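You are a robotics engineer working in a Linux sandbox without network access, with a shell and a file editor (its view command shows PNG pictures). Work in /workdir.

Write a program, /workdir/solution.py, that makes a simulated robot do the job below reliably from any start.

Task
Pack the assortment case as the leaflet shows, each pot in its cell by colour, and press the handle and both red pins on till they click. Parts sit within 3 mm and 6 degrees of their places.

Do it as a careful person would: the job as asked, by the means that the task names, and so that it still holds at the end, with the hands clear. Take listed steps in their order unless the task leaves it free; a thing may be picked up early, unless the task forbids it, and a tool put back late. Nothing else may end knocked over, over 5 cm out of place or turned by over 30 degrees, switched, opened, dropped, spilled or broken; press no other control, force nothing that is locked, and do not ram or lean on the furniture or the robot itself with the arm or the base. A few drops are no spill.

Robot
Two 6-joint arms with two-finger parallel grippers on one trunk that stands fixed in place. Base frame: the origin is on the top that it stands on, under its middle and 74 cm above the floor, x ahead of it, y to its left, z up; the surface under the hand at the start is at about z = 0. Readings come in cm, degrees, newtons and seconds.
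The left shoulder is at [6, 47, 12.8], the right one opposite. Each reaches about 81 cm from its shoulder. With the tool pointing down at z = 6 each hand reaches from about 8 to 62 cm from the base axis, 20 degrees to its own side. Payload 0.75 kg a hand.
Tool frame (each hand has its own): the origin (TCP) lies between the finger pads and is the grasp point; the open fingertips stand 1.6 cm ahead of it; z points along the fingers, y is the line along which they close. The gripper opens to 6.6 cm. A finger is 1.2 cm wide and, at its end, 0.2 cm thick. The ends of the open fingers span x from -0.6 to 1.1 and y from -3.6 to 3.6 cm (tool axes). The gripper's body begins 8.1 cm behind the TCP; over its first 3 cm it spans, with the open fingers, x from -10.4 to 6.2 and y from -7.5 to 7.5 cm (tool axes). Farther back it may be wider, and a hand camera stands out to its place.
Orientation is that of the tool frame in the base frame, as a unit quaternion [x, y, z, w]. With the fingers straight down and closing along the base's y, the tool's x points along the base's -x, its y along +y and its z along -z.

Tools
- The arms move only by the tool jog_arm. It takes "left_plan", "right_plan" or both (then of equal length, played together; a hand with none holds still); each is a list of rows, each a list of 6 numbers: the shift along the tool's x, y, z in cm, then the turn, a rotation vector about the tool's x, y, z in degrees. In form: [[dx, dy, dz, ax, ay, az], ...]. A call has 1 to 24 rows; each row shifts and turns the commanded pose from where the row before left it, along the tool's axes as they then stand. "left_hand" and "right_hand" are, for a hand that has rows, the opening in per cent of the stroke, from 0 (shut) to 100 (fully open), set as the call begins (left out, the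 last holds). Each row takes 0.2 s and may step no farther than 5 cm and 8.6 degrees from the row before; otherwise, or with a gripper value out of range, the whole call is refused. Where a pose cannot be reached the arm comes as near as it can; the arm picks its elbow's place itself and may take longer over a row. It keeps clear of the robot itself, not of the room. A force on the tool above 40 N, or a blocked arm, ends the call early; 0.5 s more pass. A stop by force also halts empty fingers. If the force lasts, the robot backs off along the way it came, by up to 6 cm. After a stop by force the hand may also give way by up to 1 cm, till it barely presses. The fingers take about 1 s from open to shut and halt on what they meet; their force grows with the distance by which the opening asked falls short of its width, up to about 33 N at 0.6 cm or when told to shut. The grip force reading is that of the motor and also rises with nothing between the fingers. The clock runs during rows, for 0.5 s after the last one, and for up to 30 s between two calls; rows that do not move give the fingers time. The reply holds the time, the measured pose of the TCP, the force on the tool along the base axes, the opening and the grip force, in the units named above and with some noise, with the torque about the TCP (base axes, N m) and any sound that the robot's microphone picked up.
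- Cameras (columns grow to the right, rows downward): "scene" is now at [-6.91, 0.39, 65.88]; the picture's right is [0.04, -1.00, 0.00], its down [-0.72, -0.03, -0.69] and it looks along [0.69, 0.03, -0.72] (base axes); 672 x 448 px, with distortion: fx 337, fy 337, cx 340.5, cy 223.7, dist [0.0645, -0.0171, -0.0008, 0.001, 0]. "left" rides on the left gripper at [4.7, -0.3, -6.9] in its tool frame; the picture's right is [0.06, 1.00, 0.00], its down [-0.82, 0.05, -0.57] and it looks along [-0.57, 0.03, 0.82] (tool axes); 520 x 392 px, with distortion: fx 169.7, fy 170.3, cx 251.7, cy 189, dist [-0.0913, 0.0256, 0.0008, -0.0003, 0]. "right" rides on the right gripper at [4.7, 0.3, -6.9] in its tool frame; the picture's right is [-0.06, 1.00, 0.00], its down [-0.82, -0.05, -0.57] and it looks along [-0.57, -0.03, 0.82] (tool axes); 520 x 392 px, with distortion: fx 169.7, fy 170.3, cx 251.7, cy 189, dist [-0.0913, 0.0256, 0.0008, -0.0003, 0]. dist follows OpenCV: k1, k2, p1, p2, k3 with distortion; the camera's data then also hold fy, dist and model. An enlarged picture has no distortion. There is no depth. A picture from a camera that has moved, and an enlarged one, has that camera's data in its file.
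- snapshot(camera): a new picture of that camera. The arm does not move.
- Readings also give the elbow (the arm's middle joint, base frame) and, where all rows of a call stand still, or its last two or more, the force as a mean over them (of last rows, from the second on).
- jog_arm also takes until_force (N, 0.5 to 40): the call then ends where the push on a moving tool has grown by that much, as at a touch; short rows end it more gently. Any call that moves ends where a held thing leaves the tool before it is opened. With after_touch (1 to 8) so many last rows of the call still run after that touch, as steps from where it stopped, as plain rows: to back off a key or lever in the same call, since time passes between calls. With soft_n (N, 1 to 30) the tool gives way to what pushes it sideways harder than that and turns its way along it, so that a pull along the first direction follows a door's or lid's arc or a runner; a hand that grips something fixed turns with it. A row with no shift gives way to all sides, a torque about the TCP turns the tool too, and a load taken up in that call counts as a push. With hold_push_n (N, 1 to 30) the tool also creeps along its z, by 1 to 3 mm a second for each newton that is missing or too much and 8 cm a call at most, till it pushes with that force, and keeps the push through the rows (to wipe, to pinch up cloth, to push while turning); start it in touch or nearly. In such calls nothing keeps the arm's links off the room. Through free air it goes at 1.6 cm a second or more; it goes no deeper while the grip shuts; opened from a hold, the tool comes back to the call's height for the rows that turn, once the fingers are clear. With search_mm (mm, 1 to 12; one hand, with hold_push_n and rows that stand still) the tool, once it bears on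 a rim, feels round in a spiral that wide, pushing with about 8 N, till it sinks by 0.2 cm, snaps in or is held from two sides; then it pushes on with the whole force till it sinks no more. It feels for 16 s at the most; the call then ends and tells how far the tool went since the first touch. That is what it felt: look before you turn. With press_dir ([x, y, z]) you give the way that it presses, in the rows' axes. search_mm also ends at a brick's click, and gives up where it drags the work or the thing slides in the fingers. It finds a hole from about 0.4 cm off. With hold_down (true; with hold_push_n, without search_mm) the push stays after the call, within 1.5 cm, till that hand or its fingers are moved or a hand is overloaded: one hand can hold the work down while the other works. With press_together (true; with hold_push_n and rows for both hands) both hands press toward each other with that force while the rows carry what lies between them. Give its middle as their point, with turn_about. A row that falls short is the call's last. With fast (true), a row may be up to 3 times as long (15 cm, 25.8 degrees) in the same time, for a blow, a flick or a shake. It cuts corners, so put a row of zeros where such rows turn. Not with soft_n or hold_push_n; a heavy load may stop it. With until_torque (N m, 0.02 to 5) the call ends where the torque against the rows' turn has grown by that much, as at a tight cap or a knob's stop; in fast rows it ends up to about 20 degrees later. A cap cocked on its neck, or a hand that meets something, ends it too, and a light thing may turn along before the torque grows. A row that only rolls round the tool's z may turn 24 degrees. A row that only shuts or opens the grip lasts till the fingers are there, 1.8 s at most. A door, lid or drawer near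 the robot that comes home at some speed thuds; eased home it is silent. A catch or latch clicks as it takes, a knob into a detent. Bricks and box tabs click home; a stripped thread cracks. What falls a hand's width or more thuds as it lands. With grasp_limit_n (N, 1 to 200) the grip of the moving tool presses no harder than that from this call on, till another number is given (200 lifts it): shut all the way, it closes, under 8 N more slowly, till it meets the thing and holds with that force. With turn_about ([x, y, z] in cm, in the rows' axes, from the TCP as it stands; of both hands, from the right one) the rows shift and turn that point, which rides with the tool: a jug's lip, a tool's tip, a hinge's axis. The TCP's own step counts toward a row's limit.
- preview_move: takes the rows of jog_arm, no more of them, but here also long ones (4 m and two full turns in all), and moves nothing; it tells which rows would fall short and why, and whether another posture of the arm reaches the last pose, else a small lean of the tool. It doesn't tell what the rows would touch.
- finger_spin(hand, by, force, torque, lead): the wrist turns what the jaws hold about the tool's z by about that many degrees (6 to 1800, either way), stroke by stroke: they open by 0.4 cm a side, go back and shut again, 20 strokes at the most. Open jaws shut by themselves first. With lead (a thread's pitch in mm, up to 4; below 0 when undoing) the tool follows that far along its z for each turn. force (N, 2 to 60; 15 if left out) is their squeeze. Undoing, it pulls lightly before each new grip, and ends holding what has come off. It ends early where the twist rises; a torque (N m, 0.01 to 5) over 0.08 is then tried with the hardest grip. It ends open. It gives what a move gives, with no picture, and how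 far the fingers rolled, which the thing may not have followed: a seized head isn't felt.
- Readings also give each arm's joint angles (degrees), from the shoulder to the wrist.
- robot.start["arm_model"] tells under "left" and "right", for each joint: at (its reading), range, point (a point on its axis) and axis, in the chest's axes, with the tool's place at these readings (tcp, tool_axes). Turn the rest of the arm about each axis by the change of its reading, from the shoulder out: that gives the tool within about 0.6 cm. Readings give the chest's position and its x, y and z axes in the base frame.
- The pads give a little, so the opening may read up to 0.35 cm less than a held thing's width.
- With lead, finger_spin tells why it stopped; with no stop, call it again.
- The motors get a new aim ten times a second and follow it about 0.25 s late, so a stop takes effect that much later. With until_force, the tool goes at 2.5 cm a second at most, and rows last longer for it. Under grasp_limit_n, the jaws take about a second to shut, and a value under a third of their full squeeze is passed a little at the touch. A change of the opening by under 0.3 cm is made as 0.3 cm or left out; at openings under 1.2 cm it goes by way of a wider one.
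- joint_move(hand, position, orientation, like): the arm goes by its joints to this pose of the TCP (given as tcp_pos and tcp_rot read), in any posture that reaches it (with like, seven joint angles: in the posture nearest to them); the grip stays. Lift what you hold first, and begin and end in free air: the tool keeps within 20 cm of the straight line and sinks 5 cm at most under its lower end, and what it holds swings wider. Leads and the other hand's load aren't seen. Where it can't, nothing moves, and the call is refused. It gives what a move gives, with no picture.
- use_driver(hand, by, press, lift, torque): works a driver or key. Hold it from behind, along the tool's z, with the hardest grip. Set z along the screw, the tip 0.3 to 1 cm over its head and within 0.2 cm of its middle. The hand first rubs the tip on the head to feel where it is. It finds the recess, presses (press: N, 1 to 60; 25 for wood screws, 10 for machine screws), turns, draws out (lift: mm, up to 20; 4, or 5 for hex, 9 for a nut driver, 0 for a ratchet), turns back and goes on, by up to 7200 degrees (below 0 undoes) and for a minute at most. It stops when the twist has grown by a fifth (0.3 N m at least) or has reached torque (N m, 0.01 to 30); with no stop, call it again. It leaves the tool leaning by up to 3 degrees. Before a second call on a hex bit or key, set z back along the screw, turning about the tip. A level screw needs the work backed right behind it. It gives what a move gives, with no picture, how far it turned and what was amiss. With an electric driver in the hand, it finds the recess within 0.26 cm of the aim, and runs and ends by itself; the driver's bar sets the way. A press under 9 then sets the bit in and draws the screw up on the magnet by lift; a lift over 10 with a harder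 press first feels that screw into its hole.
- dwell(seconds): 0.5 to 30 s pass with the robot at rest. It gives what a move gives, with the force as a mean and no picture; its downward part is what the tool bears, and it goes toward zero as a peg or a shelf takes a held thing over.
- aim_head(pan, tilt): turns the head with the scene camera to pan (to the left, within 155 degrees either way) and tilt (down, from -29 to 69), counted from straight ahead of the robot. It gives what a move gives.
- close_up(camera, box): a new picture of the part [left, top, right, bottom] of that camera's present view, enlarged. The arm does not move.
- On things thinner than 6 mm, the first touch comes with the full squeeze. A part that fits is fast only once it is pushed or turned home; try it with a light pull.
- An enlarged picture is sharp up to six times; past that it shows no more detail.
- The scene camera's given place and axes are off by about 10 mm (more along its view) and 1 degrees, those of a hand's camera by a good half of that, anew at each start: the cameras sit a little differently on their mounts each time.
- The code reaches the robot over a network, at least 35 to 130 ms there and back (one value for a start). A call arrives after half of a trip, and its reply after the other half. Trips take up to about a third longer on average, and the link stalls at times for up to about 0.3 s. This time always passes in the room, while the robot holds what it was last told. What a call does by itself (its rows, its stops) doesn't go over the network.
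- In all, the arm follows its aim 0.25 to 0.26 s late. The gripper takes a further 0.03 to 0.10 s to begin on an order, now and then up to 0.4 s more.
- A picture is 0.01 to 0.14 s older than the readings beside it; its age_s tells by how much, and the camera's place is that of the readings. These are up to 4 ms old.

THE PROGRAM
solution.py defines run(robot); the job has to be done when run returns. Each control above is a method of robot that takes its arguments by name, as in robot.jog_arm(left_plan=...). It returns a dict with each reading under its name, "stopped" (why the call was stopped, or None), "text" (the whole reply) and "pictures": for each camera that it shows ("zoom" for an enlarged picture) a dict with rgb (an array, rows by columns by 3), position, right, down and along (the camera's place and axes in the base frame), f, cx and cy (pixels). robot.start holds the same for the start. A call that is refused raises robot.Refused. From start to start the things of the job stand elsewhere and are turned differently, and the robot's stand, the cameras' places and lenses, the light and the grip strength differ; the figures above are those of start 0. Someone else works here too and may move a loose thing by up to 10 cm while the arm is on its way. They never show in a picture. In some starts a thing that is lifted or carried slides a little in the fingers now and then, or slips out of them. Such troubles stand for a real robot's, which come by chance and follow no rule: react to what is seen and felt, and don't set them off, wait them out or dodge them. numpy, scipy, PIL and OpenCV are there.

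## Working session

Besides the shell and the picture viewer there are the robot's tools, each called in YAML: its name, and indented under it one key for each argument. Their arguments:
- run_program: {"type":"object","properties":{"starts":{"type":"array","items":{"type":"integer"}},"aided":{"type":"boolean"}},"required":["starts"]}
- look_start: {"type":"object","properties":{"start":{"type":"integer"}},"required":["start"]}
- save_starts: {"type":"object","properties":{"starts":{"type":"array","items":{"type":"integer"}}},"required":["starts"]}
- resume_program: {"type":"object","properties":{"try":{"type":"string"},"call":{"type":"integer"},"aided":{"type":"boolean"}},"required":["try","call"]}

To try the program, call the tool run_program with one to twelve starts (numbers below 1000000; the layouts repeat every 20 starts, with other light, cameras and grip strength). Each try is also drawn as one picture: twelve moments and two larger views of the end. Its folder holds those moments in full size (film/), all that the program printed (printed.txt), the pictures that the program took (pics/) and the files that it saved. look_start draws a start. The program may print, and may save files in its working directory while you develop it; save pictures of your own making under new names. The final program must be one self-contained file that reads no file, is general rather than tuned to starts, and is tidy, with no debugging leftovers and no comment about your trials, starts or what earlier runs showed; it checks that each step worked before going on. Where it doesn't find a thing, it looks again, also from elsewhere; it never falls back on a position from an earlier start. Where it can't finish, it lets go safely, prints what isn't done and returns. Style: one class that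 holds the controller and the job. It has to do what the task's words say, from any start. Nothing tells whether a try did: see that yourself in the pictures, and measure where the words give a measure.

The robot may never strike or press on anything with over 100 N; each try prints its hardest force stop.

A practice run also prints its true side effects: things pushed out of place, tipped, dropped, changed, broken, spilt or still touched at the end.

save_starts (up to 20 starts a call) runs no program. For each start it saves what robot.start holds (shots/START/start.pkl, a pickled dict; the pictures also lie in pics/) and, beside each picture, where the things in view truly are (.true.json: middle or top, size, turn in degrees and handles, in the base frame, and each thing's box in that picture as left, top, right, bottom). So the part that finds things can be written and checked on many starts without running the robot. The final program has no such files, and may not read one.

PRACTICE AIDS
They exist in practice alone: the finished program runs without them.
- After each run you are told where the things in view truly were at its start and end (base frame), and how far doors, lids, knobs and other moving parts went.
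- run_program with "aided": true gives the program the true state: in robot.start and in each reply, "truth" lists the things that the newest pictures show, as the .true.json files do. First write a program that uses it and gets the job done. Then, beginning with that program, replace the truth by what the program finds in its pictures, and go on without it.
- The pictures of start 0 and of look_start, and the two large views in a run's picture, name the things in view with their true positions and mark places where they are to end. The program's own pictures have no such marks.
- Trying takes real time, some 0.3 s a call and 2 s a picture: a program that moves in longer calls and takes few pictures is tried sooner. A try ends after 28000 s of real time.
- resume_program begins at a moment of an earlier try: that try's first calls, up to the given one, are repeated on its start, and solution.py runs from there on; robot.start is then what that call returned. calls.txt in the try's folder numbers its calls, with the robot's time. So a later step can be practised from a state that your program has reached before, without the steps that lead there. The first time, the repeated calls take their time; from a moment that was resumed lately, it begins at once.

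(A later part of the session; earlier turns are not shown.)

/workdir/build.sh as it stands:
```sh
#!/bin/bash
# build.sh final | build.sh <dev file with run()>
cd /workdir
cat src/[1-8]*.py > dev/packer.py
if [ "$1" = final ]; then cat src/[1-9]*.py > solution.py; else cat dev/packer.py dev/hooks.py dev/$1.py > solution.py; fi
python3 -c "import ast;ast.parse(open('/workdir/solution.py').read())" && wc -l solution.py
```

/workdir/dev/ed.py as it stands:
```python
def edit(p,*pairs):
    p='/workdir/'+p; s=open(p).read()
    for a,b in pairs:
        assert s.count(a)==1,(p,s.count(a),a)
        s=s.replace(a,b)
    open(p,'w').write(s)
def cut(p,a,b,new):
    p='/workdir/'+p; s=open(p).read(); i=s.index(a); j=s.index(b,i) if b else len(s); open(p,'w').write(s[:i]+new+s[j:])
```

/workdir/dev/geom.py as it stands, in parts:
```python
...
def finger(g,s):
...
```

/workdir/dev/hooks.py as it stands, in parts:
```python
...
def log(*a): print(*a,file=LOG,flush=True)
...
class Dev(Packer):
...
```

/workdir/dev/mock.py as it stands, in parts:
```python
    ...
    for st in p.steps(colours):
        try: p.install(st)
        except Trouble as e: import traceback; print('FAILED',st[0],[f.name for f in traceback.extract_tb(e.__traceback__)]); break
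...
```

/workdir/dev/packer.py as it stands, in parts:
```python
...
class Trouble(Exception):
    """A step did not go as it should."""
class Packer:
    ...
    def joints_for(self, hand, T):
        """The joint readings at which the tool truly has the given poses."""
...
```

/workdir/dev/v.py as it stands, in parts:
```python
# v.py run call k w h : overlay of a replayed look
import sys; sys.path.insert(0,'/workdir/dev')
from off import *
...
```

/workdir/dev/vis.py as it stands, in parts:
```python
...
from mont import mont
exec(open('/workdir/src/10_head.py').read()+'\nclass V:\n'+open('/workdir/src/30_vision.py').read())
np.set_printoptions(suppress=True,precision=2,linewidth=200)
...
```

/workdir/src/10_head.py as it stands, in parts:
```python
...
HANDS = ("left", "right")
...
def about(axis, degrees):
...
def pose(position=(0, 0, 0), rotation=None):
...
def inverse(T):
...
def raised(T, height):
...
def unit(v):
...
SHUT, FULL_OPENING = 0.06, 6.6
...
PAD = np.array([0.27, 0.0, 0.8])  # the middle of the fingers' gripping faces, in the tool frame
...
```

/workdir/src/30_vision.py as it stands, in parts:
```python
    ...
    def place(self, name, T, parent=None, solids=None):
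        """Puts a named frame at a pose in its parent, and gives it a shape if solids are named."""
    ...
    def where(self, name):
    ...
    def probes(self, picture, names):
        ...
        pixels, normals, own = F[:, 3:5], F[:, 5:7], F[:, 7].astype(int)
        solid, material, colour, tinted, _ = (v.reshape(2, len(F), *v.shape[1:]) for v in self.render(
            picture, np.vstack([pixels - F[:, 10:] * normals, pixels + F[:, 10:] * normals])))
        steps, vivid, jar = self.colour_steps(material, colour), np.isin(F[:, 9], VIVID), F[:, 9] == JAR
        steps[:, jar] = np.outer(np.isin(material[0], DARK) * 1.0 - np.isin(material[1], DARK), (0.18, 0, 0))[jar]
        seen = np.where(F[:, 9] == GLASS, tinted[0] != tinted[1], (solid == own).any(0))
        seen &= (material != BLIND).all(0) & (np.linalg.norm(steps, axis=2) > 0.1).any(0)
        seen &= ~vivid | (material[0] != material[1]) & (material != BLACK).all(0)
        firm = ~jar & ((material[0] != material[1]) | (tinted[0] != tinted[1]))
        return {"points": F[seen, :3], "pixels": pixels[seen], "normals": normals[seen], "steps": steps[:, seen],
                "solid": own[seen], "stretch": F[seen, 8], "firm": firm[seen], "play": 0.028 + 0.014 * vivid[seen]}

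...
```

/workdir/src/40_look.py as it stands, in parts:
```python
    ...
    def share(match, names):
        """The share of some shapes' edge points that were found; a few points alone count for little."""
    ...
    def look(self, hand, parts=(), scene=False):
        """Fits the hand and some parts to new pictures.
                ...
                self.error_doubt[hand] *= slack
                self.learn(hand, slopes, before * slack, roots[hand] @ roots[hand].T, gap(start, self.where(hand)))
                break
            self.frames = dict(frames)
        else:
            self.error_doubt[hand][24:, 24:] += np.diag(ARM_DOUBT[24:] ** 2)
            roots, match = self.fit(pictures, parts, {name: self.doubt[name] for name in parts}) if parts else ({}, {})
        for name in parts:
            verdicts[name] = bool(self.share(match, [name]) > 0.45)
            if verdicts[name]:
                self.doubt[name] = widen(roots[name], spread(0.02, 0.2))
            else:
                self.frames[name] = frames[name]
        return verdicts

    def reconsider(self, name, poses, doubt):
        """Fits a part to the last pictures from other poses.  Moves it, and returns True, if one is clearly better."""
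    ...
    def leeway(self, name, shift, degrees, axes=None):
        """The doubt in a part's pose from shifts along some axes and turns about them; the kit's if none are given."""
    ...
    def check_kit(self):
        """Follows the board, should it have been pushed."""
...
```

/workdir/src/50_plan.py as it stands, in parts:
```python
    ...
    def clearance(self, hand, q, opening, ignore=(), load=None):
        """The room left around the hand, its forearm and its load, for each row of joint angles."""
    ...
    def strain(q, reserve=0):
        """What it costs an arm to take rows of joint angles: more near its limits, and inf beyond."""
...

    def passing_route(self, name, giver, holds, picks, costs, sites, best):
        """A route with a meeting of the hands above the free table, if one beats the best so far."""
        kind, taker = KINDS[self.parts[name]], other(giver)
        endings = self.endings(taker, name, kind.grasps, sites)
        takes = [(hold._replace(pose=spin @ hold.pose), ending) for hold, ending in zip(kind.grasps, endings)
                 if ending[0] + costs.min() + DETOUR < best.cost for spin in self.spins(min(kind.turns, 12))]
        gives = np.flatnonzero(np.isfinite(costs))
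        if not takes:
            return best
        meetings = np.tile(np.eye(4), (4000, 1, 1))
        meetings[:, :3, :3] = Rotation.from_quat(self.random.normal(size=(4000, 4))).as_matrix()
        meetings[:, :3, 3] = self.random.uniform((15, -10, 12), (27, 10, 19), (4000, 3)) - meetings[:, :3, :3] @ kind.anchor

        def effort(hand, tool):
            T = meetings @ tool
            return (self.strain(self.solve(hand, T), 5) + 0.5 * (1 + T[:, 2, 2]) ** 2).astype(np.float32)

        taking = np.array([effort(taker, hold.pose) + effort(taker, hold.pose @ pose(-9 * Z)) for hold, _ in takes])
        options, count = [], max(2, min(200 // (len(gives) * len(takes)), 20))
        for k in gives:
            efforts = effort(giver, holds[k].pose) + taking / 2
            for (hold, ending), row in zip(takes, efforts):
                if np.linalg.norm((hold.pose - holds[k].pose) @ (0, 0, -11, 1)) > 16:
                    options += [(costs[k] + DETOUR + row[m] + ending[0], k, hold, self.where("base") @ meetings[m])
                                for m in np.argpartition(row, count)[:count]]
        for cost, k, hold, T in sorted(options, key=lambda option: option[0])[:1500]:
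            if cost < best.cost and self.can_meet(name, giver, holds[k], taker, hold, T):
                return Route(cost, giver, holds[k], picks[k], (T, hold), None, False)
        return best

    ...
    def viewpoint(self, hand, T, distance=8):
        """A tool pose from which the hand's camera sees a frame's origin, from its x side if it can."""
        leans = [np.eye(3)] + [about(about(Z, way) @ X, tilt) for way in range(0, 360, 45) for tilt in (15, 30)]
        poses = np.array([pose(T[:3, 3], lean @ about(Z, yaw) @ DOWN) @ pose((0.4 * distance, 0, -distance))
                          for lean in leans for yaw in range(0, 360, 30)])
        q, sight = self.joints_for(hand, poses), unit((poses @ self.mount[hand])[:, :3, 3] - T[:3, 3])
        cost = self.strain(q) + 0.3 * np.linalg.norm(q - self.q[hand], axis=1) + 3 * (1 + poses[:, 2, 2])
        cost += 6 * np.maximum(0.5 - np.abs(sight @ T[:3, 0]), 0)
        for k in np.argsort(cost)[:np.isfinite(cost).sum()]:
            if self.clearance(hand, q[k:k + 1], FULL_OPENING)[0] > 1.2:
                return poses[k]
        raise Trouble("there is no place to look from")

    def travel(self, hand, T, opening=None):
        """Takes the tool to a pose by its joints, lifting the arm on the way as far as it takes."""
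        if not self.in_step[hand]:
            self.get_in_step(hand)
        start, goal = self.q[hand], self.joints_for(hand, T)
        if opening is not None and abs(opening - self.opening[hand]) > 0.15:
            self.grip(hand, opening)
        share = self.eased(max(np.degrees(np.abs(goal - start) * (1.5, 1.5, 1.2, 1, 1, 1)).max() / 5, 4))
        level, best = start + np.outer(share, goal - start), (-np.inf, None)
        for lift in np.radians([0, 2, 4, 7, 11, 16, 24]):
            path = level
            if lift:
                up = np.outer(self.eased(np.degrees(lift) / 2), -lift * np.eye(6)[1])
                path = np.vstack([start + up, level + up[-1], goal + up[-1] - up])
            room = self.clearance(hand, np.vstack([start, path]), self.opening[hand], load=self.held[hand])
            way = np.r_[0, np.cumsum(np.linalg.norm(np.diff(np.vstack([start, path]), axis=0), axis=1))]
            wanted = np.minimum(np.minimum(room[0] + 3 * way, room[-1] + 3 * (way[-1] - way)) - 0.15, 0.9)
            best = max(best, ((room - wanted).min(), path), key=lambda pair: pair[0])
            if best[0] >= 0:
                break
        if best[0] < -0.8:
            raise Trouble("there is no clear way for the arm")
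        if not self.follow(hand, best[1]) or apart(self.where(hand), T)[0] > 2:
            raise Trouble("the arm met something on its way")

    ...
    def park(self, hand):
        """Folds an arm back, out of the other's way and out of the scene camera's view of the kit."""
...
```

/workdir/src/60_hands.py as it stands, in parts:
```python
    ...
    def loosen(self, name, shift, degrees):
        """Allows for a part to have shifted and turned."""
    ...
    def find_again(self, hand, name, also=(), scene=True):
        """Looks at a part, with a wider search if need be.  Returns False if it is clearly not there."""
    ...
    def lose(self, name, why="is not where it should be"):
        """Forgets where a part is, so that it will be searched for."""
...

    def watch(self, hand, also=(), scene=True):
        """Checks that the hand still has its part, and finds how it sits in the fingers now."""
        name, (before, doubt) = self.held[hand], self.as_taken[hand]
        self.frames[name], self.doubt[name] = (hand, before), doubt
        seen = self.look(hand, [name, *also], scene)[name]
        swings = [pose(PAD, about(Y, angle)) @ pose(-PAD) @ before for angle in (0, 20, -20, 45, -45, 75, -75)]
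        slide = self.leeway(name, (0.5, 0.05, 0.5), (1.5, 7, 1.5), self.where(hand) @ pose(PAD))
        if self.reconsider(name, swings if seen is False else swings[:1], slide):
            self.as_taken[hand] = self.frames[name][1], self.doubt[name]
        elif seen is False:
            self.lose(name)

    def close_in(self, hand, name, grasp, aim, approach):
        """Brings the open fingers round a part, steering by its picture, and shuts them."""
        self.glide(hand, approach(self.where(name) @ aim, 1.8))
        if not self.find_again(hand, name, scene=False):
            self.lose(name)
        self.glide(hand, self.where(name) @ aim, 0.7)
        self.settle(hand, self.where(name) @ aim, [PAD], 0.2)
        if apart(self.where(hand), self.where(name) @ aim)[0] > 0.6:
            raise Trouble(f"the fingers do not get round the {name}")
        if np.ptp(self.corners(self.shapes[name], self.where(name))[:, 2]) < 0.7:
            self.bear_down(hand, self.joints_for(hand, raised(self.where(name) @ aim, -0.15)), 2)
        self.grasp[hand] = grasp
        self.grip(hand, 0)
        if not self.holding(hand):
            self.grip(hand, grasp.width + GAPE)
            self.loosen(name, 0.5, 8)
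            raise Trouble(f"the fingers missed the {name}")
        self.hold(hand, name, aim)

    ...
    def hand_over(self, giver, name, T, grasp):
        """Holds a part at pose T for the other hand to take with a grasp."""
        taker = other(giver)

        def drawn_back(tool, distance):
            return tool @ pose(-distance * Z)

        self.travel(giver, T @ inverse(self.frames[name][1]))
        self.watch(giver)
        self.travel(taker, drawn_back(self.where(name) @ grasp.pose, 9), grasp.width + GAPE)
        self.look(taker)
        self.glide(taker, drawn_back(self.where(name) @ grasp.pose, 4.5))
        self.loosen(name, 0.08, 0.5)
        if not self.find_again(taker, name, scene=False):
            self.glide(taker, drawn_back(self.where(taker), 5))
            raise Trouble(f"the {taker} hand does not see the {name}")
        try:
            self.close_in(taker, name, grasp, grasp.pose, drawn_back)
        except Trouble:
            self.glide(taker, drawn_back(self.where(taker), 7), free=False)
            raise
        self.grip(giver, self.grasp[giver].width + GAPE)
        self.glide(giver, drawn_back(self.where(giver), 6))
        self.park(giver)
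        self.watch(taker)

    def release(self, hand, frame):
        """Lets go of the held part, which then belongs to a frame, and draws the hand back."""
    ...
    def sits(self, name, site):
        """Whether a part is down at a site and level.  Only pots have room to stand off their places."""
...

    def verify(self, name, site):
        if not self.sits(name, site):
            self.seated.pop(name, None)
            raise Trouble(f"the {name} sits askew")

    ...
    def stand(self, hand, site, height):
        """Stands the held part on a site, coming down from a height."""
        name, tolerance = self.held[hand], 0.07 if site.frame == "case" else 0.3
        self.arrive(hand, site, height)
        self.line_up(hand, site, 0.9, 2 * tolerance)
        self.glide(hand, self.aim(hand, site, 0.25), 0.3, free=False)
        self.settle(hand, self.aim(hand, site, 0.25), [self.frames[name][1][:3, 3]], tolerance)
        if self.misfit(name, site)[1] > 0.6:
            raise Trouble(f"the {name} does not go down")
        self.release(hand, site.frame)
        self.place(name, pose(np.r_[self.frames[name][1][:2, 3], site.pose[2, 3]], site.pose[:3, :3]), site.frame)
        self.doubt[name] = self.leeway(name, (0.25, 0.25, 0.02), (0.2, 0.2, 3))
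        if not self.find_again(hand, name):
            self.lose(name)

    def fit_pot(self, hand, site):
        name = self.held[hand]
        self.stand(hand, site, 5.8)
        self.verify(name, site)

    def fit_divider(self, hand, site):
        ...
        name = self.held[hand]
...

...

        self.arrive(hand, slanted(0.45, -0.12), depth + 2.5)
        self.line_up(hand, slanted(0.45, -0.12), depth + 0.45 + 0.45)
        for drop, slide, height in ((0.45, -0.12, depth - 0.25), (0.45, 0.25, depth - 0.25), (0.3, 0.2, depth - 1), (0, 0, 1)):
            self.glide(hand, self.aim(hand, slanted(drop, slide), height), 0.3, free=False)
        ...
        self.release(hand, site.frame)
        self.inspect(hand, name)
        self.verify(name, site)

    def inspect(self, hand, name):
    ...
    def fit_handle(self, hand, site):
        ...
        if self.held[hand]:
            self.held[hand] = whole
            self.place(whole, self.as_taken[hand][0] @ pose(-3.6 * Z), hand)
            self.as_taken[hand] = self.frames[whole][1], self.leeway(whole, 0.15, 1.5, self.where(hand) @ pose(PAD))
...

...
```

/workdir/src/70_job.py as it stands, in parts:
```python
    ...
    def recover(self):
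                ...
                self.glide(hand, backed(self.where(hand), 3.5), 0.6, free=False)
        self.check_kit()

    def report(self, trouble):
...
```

View /tmp/a.png

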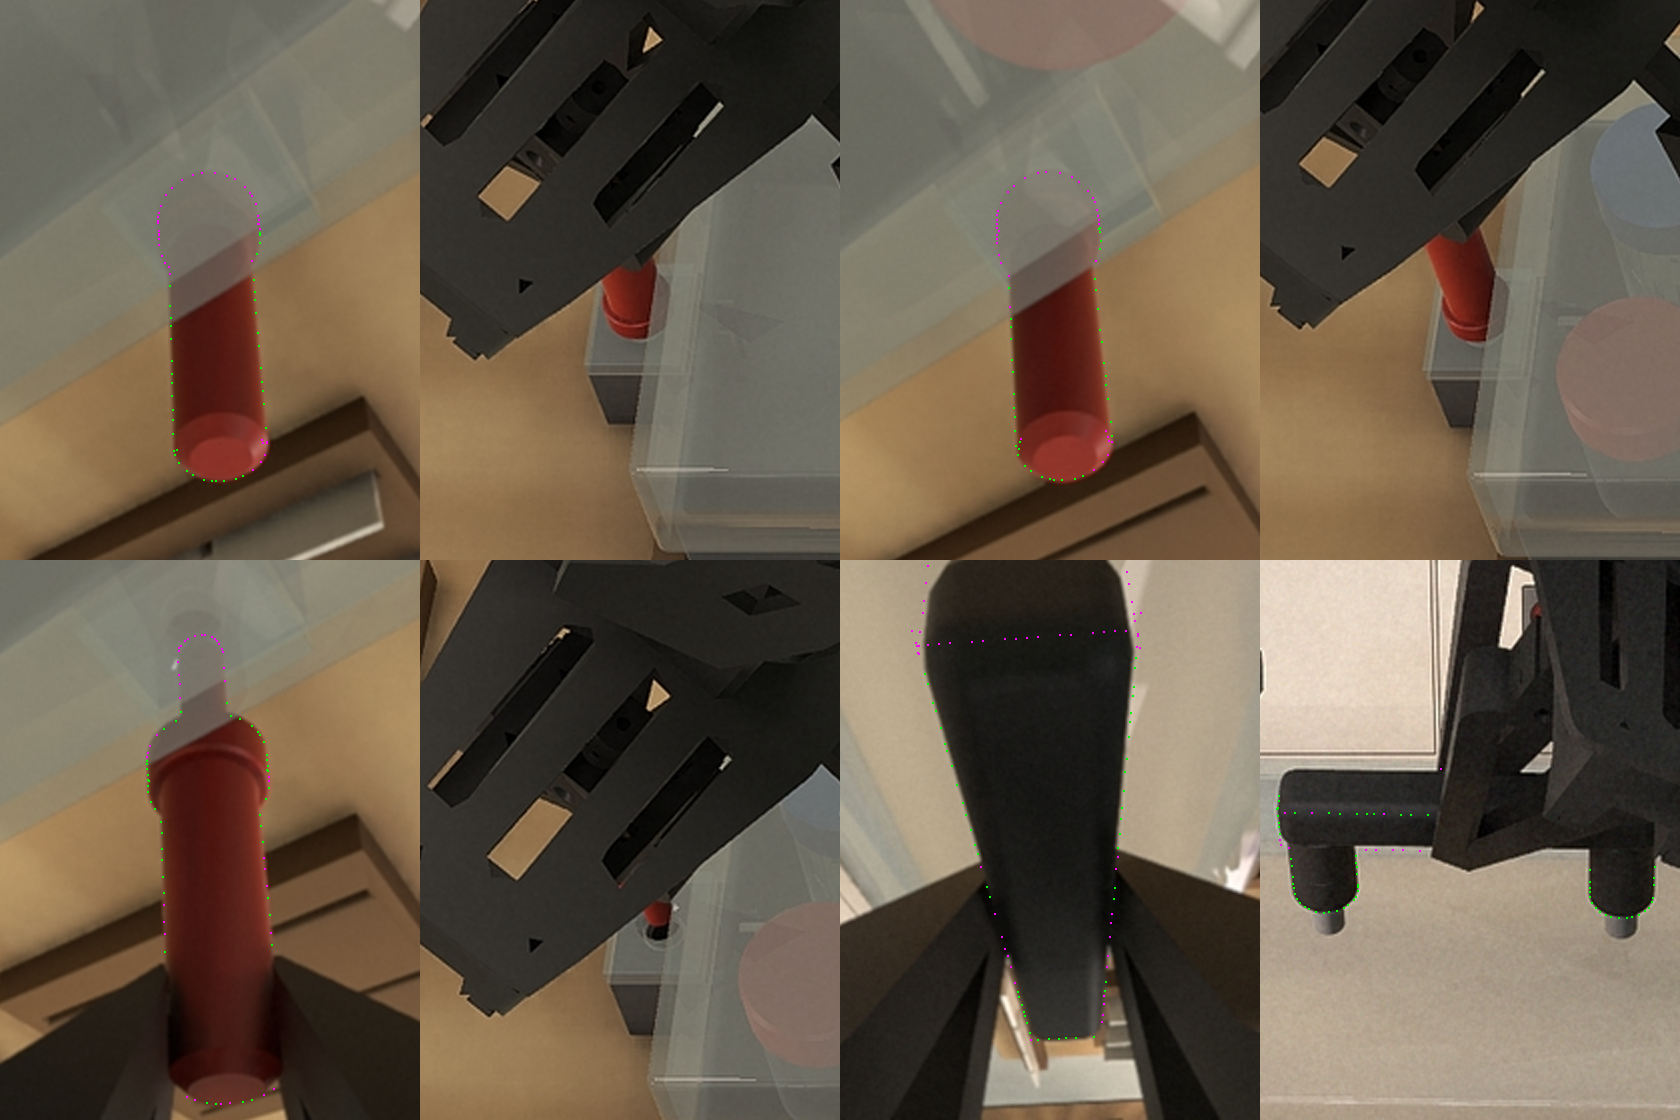

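```bash
cd /workdir && cat > /tmp/e.py <<'E'
import sys; sys.path.insert(0,'/workdir/dev')
from ed import *
edit('src/30_vision.py',
 ("firm = ~jar & ((material[0] != material[1]) | (tinted[0] != tinted[1]))","firm = ~jar & ~tinted.all(0) & ((material[0] != material[1]) | tinted.any(0))"))
edit('src/40_look.py',
 ("            verdicts[name] = bool(self.share(match, [name]) > 0.45)\n",
  "            found, sought, score = match[name]\n            verdicts[name] = bool(found + score > 0.5 * max(sought, 24))\n"))
edit('src/50_plan.py',
 ('''        meetings = np.tile(np.eye(4), (4000, 1, 1))
        meetings[:, :3, :3] = Rotation.from_quat(self.random.normal(size=(4000, 4))).as_matrix()
        meetings[:, :3, 3] = self.random.uniform((15, -10, 12), (27, 10, 19), (4000, 3)) - meetings[:, :3, :3] @ kind.anchor
''','        meetings = self.aloft(kind.anchor)\n'),
 ('''    def passing_route(self''','''    def aloft(self, anchor, count=4000):
        """Random poses in the base frame that have an anchor point in the free air between the arms."""
        poses = np.tile(np.eye(4), (count, 1, 1))
        poses[:, :3, :3] = Rotation.from_quat(self.random.normal(size=(count, 4))).as_matrix()
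        poses[:, :3, 3] = self.random.uniform((15, -10, 12), (27, 10, 19), (count, 3)) - poses[:, :3, :3] @ anchor
        return poses

    def passing_route(self'''),
 ('''        cost += 6 * np.maximum(0.5 - np.abs(sight @ T[:3, 0]), 0)
        for k in np.argsort(cost)[:np.isfinite(cost).sum()]:
            if self.clearance(hand, q[k:k + 1], FULL_OPENING)[0] > 1.2:
                return poses[k]
        raise Trouble("there is no place to look from")
''','''        return self.roomy(hand, poses, cost + 6 * np.maximum(0.5 - np.abs(sight @ T[:3, 0]), 0))

    def showing_pose(self, hand):
        """A tool pose in which the scene camera sees a held part from the side of a finger."""
        poses = self.where("base") @ self.aloft(PAD)
        q, sight = self.joints_for(hand, poses), unit(self.where("scene camera")[:3, 3] - poses[:, :3, 3])
        cost = self.strain(q, 5) + 0.3 * np.linalg.norm(q - self.q[hand], axis=1) + 2 * (1 + poses[:, 2, 2])
        return self.roomy(hand, poses, cost + 10 * np.maximum(0.85 - np.abs((sight * poses[:, :3, 1]).sum(1)), 0))

    def roomy(self, hand, poses, costs):
        """The cheapest of some tool poses that leaves room around the hand."""
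        for T in poses[np.argsort(costs)[:np.isfinite(costs).sum()]]:
            if self.clearance(hand, self.joints_for(hand, T)[None], FULL_OPENING, load=self.held[hand])[0] > 1.2:
                return T
        raise Trouble("there is no place to look from")
'''),
 ('        if best[0] < -0.8:\n','        if min(best[0], room[-1]) < -0.8:\n'))
cut('src/60_hands.py','    def watch(self','    def close_in','''    def watch(self, hand, also=(), swings=()):
        """Checks that the hand still has its part, and finds how it sits in the fingers now."""
        name, (before, doubt) = self.held[hand], self.as_taken[hand]
        self.frames[name], self.doubt[name] = (hand, before), doubt
        seen = self.look(hand, [name, *also], True)[name]
        poses = [pose(PAD, about(Y, angle)) @ pose(-PAD) @ inverse(self.grasp[hand].pose) for angle in swings]
        slide = self.leeway(name, (0.5, 0.05, 0.5), (1.5, 7, 1.5), self.where(hand) @ pose(PAD))
        if self.reconsider(name, [before] + poses, slide):
            self.as_taken[hand] = self.frames[name][1], self.doubt[name]
        elif seen is False and swings:
            self.lose(name)
        elif seen is False:
            raise Trouble(f"the {name} has shifted in the fingers")

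    def show(self, hand):
        """Holds a part up before the scene camera, to find it even if it has swung far in the fingers."""
        self.travel(hand, self.showing_pose(hand))
        self.watch(hand, swings=range(-90, 91, 15))

''')
edit('src/60_hands.py',
 ('''        self.travel(giver, T @ inverse(self.frames[name][1]))
''','''        self.park(taker)
        self.travel(giver, T @ inverse(self.frames[name][1]))
'''),
 ('''        self.release(hand, site.frame)
        self.inspect(hand, name)
        self.verify(name, site)

    def inspect(self, hand, name):
        """Looks at a part from its side."""
        self.travel(hand, self.viewpoint(hand, self.where(name) @ pose(self.shapes[name]["middle"])), FULL_OPENING)
        self.loosen(name, 0.2, 4)
        if not self.find_again(hand, name):
            self.lose(name)
''','''        self.release(hand, site.frame)
        self.inspect(hand, name, site)

    def inspect(self, hand, name, site):
        """Looks at a part from its side, to see that it sits at its site."""
        self.place(name, site.pose, site.frame)
        self.doubt[name] = self.leeway(name, 0.15, 1.2)
        self.travel(hand, self.viewpoint(hand, self.where(name) @ pose(self.shapes[name]["middle"])), FULL_OPENING)
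        self.verify(hand, name, site)
'''),
 ('''        self.inspect(hand, name)
        self.verify(name, site)
''','''        self.inspect(hand, name, site)
'''),
 ('''    def verify(self, name, site):
        if not self.sits''','''    def verify(self, hand, name, site):
        if not self.find_again(hand, name):
            self.lose(name)
        if not self.sits'''),
 ('''        if not self.find_again(hand, name):
            self.lose(name)

    def fit_pot(self, hand, site):
        name = self.held[hand]
        self.stand(hand, site, 5.8)
        self.verify(name, site)
''','''        self.verify(hand, name, site)

    def fit_pot(self, hand, site):
        self.stand(hand, site, 5.8)
'''),
 ('''        if not self.find_again(hand, name):
            self.lose(name)
        self.verify(name, site)
''','''        self.verify(hand, name, site)
'''),
 ('        if not self.sits(name, site):\n','        if site.frame == "case" and not self.sits(name, site):\n'),
 ('''            self.held[hand] = whole
''','''            self.held[hand], self.grasp[hand] = whole, self.grasp[hand]._replace(pose=raised(self.grasp[hand].pose, 3.6))
'''))
edit('src/70_job.py',
 ('''                self.inspect(hand, name)
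                self.verify(name, self.seated[name].site)
''','''                self.inspect(hand, name, self.seated[name].site)
'''),
 ('''        self.check_kit()
''','''        if self.kit:
            self.check_kit()
        for hand in sorted(HANDS, key=lambda hand: bool(self.held[hand])):
            if self.held[hand]:
                self.show(hand)
            else:
                self.park(hand)
'''))
E
python3 /tmp/e.py && ./build.sh e3 && grep -n "watch(" src/*.py; awk '/===== short divider 2/{f=1} /===== short divider 3/{f=0} f' runs/011_start8/log.txt | cut -c1-170 | sed -n 14,62p
```

```text
2051 solution.py
src/60_hands.py:45:    def watch(self, hand, also=(), swings=()):
src/60_hands.py:62:        self.watch(hand, swings=range(-90, 91, 15))
src/60_hands.py:96:        self.watch(hand)
src/60_hands.py:107:        self.watch(giver)
src/60_hands.py:123:        self.watch(taker)
src/60_hands.py:211:        self.watch(hand, also)
src/60_hands.py:220:            self.watch(hand, also)
src/60_hands.py:315:            self.watch(hand)
src/60_hands.py:340:            self.watch(hand)
140 look left at [ 8.07 24.42  7.35] corr 0.02 0.11 marks [ 910. 1031.  417.] cpu 0.3
      short divider 2 [210. 234.  75.]  est-true [-0.01 -0.03  0.03] true [ 5.8 24.5  5.9] yaw 0.0/-179.8 tilt 2/2.8
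      recon 75 75(0.00,0) 
ROUTE short divider 2 0.25 left [ 0.   -2.    1.84] [-0.01 -0.01 -1.  ] final cpu 0.0
141 travel left [ 2.04 -0.08  9.22] err [-0.02 -0.05  0.02] q [-57.  36.  70.   6.  71. -58.]
144 look left at [ 2.05 -0.14  9.25] corr 0.03 0.15 marks [2232. 2952. 1039.] cpu 0.5
      short divider 2 [169. 213.  49.]  est-true [ 0.1  -0.03 -0.03] true [-0.1 -0.1  7.5] yaw 0.0/179.8 tilt 6/7.0
      recon 47 49(0.02,0) 
145 glide left err [-0.04  0.03 -0.02] 0.10 F [-0.6, -1.3, 3.0] w 0.15
148 look left at [ 1.98 -0.06  7.65] corr 0.04 0.09 marks [2051. 2685.  946.] cpu 0.5
      short divider 2 [175. 219.  50.]  est-true [ 0.1   0.06 -0.07] true [-0.2 -0.1  6. ] yaw 0.0/179.9 tilt 5/5.6
      recon 48 50(0.06,1) 
148 settle 0 from [-0.05  0.03 -0.04] to [-0.05  0.03 -0.04] 0.20
149 glide left err [-0.01  0.1   0.3 ] 0.27 F [0.4, -1.1, 5.7] w 0.15
150 glide left err [0.31 0.15 0.3 ] 0.48 F [3.8, -4.4, 4.2] w 0.15
151 glide left err [ 0.17 -0.12  0.47] 0.43 F [-1.8, 2.8, 6.0] w 0.15
152 glide left err [-0.09 -0.12  0.68] 0.26 F [-5.2, 7.1, 6.4] w 0.15
152 !!!! TROUBLE the short divider 2 does not enter its slots
155 glide left err [-0.08 -0.07  0.16] 0.33 F [0.6, -0.7, -2.7] w 0.15
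===== short divider 2 call 156 t 241.0
ROUTE short divider 2 0.25 left [-0.02 -1.95  1.92] [-0.    0.02 -1.  ] final cpu 0.0
157 travel left [ 2.04 -0.08  9.28] err [-0.03  0.01  0.1 ] q [-57.  37.  69.   4.  73. -57.]
160 look left at [ 2.   -0.11  9.4 ] corr 0.04 0.05 marks [2258. 3039. 1006.] cpu 0.5
      short divider 2 [151. 216.  33.]  est-true [ 0.16  0.01 -0.1 ] true [-0.3 -0.1  8. ] yaw 0.0/179.8 tilt 2/2.5
      recon 32 42(0.27,4) 
161 glide left err [-0.09  0.02 -0.06] 0.14 F [1.1, 0.2, 1.6] w 0.15
164 look left at [ 1.92 -0.11  7.53] corr 0.02 0.06 marks [1951. 2651.  824.] cpu 0.5
      short divider 2 [151. 210.  35.]  est-true [ 0.23  0.01 -0.14] true [-0.3 -0.1  6.1] yaw 0.0/180.0 tilt 0/5.8
      recon 34 39(0.32,4) 
164 settle 0 from [-0.01  0.01 -0.01] to [-0.01  0.01 -0.01] 0.41
165 glide left err [-0.04 -0.05  0.2 ] 0.17 F [0.3, -0.9, 5.4] w 0.15
166 glide left err [0.18 0.03 0.17] 0.49 F [4.3, -5.4, 0.5] w 0.15
167 glide left err [ 0.16 -0.06  0.5 ] 0.58 F [-2.4, 5.2, 4.8] w 0.15
168 glide left err [-0.06 -0.07  0.56] 0.36 F [-6.4, 7.6, 6.2] w 0.15
168 !!!! TROUBLE the short divider 2 does not enter its slots
171 glide left err [ 0.01 -0.01 -0.  ] 0.17 F [0.8, -0.6, -4.0] w 0.15
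===== short divider 2 call 172 t 259.4
ROUTE short divider 2 0.25 left [-0.01 -1.88  1.76] [-0.   -0.02 -1.  ] final cpu 0.0
173 travel left [ 1.95 -0.12  9.13] err [ 0.05 -0.01 -0.06] q [-57.  36.  70.   7.  71. -59.]
176 look left at [ 2.   -0.11  9.1 ] corr 0.04 0.08 marks [2090. 2893.  914.] cpu 0.5
      short divider 2 [121. 218.  14.]  est-true [ 0.09  0.02 -0.24] true [-0.2 -0.1  7.8] yaw 0.0/179.5 tilt 5/4.2
      recon 13 35(0.46,8) MOVED est-true [-0.   -0.02  0.14] true [-0.2 -0.1  7.8] yaw 0.0/-179.9 tilt 5/3.4
177 glide left err [ 0.04 -0.03  0.03] 0.24 F [4.5, -6.6, -0.2] w 0.15
180 look left at [ 2.02 -0.12  7.49] corr 0.04 0.25 marks [1828. 2436.  795.] cpu 0.4
      short divider 2 [122. 181.  28.]  est-true [ 0.02 -0.02  0.11] true [ 0.  -0.1  5.9] yaw 0.0/-179.9 tilt 4/5.4
      recon 28 28(0.15,1) 
184 settle 4 from [ 0.07 -0.02  0.05] to [-0.03  0.04  0.04] 0.28
185 glide left err [ 0.04 -0.04  0.08] 0.33 F [1.2, -0.8, 2.8] w 0.15
186 glide left err [ 0.28 -0.02  0.08] 0.27 F [5.7, -6.7, -1.6] w 0.15
```

```bash
cd /workdir && sed -i 's/slanted(0.45, -0.12)/slanted(0.45, -0.2)/g; s/((0.45, -0.12, depth - 0.25), (0.45, 0.25, depth - 0.25), (0.3, 0.2, depth - 1)/((0.45, -0.2, depth - 0.25), (0.45, 0.3, depth - 0.25), (0.3, 0.2, depth - 1)/' src/60_hands.py && ./build.sh e3 && cat >> dev/hooks.py <<'E'
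_show=Dev.show
def show(s,hand):
    log(s.robot.n,'SHOW',s.held[hand]); _show(s,hand)
Dev.show=show
E
sed -i 's/        try: p.install(st)/        try:\n            if st.kind=="short divider" and p.verbose==0: h,_=p.fetch(p.choose(st.kind,st.site),st.site); p.show(h); T=p.where(h); print("   show",T[:3,3],T[:3,2],np.degrees(p.q[h]))\n            p.install(st)/' dev/mock.py; ./build.sh e3; time python3 dev/mock.py 1 7
```

```text
2051 solution.py
2055 solution.py
== 1 [29.5  3.5  0. ]
   show [-10.49   6.36  19.34] [-0.22 -0.66 -0.71] [-53.76   2.29 106.77 -46.66  52.09  -7.87]
   show [-3.11  2.78 18.57] [-0.33 -0.29 -0.9 ] [-52.31  28.03  68.27 -26.23  82.93  30.87]
   show [-8.12  3.42 18.94] [-0.38 -0.19 -0.91] [-57.69  25.63  70.78 -24.97  86.9   21.55]
   red pot 2 4.3 right pick 1 meet 33 57 cpu 1.6
   red pot 2 4.3 right pick - meet 53 37 cpu 1.0
   handle 1 5.7 left pick 2 meet 37 53 cpu 0.3
   handle 1 5.4 left pick - meet 43 48 cpu 0.2
   pin 1 3.1 right pick 30 put 30 cpu 0.2
   rows 2317 pics 182 t 8
== 7 [30.5 -6.5  0. ]
   short divider 1 7.6 left pick 36 meet 24 24 cpu 0.5
   short divider 1 5.2 left pick - meet 20 28 cpu 0.3
   show [-11.5    2.92  17.96] [-0.48  0.17 -0.86] [ 60.46  31.8   65.23  30.36  88.83 -18.53]
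   show [-6.01  6.17 13.89] [-0.45 -0.2  -0.87] [-57.5   44.59  51.84 -29.51  88.52  19.77]
   show [-6.3   4.44 18.54] [-0.3  -0.53 -0.79] [-57.85  31.04  67.81 -35.94  65.86  16.24]
   red pot 2 4.4 right pick 4 meet 39 37 cpu 1.5
   red pot 2 4.2 right pick - meet 37 38 cpu 1.1
   handle 1 5.1 left pick 3 meet 46 46 cpu 0.4
   handle 1 4.7 left pick - meet 44 51 cpu 0.3
   rows 2565 pics 189 t 8
real	0m22.279s
user	0m25.231s
sys	0m0.355s
```

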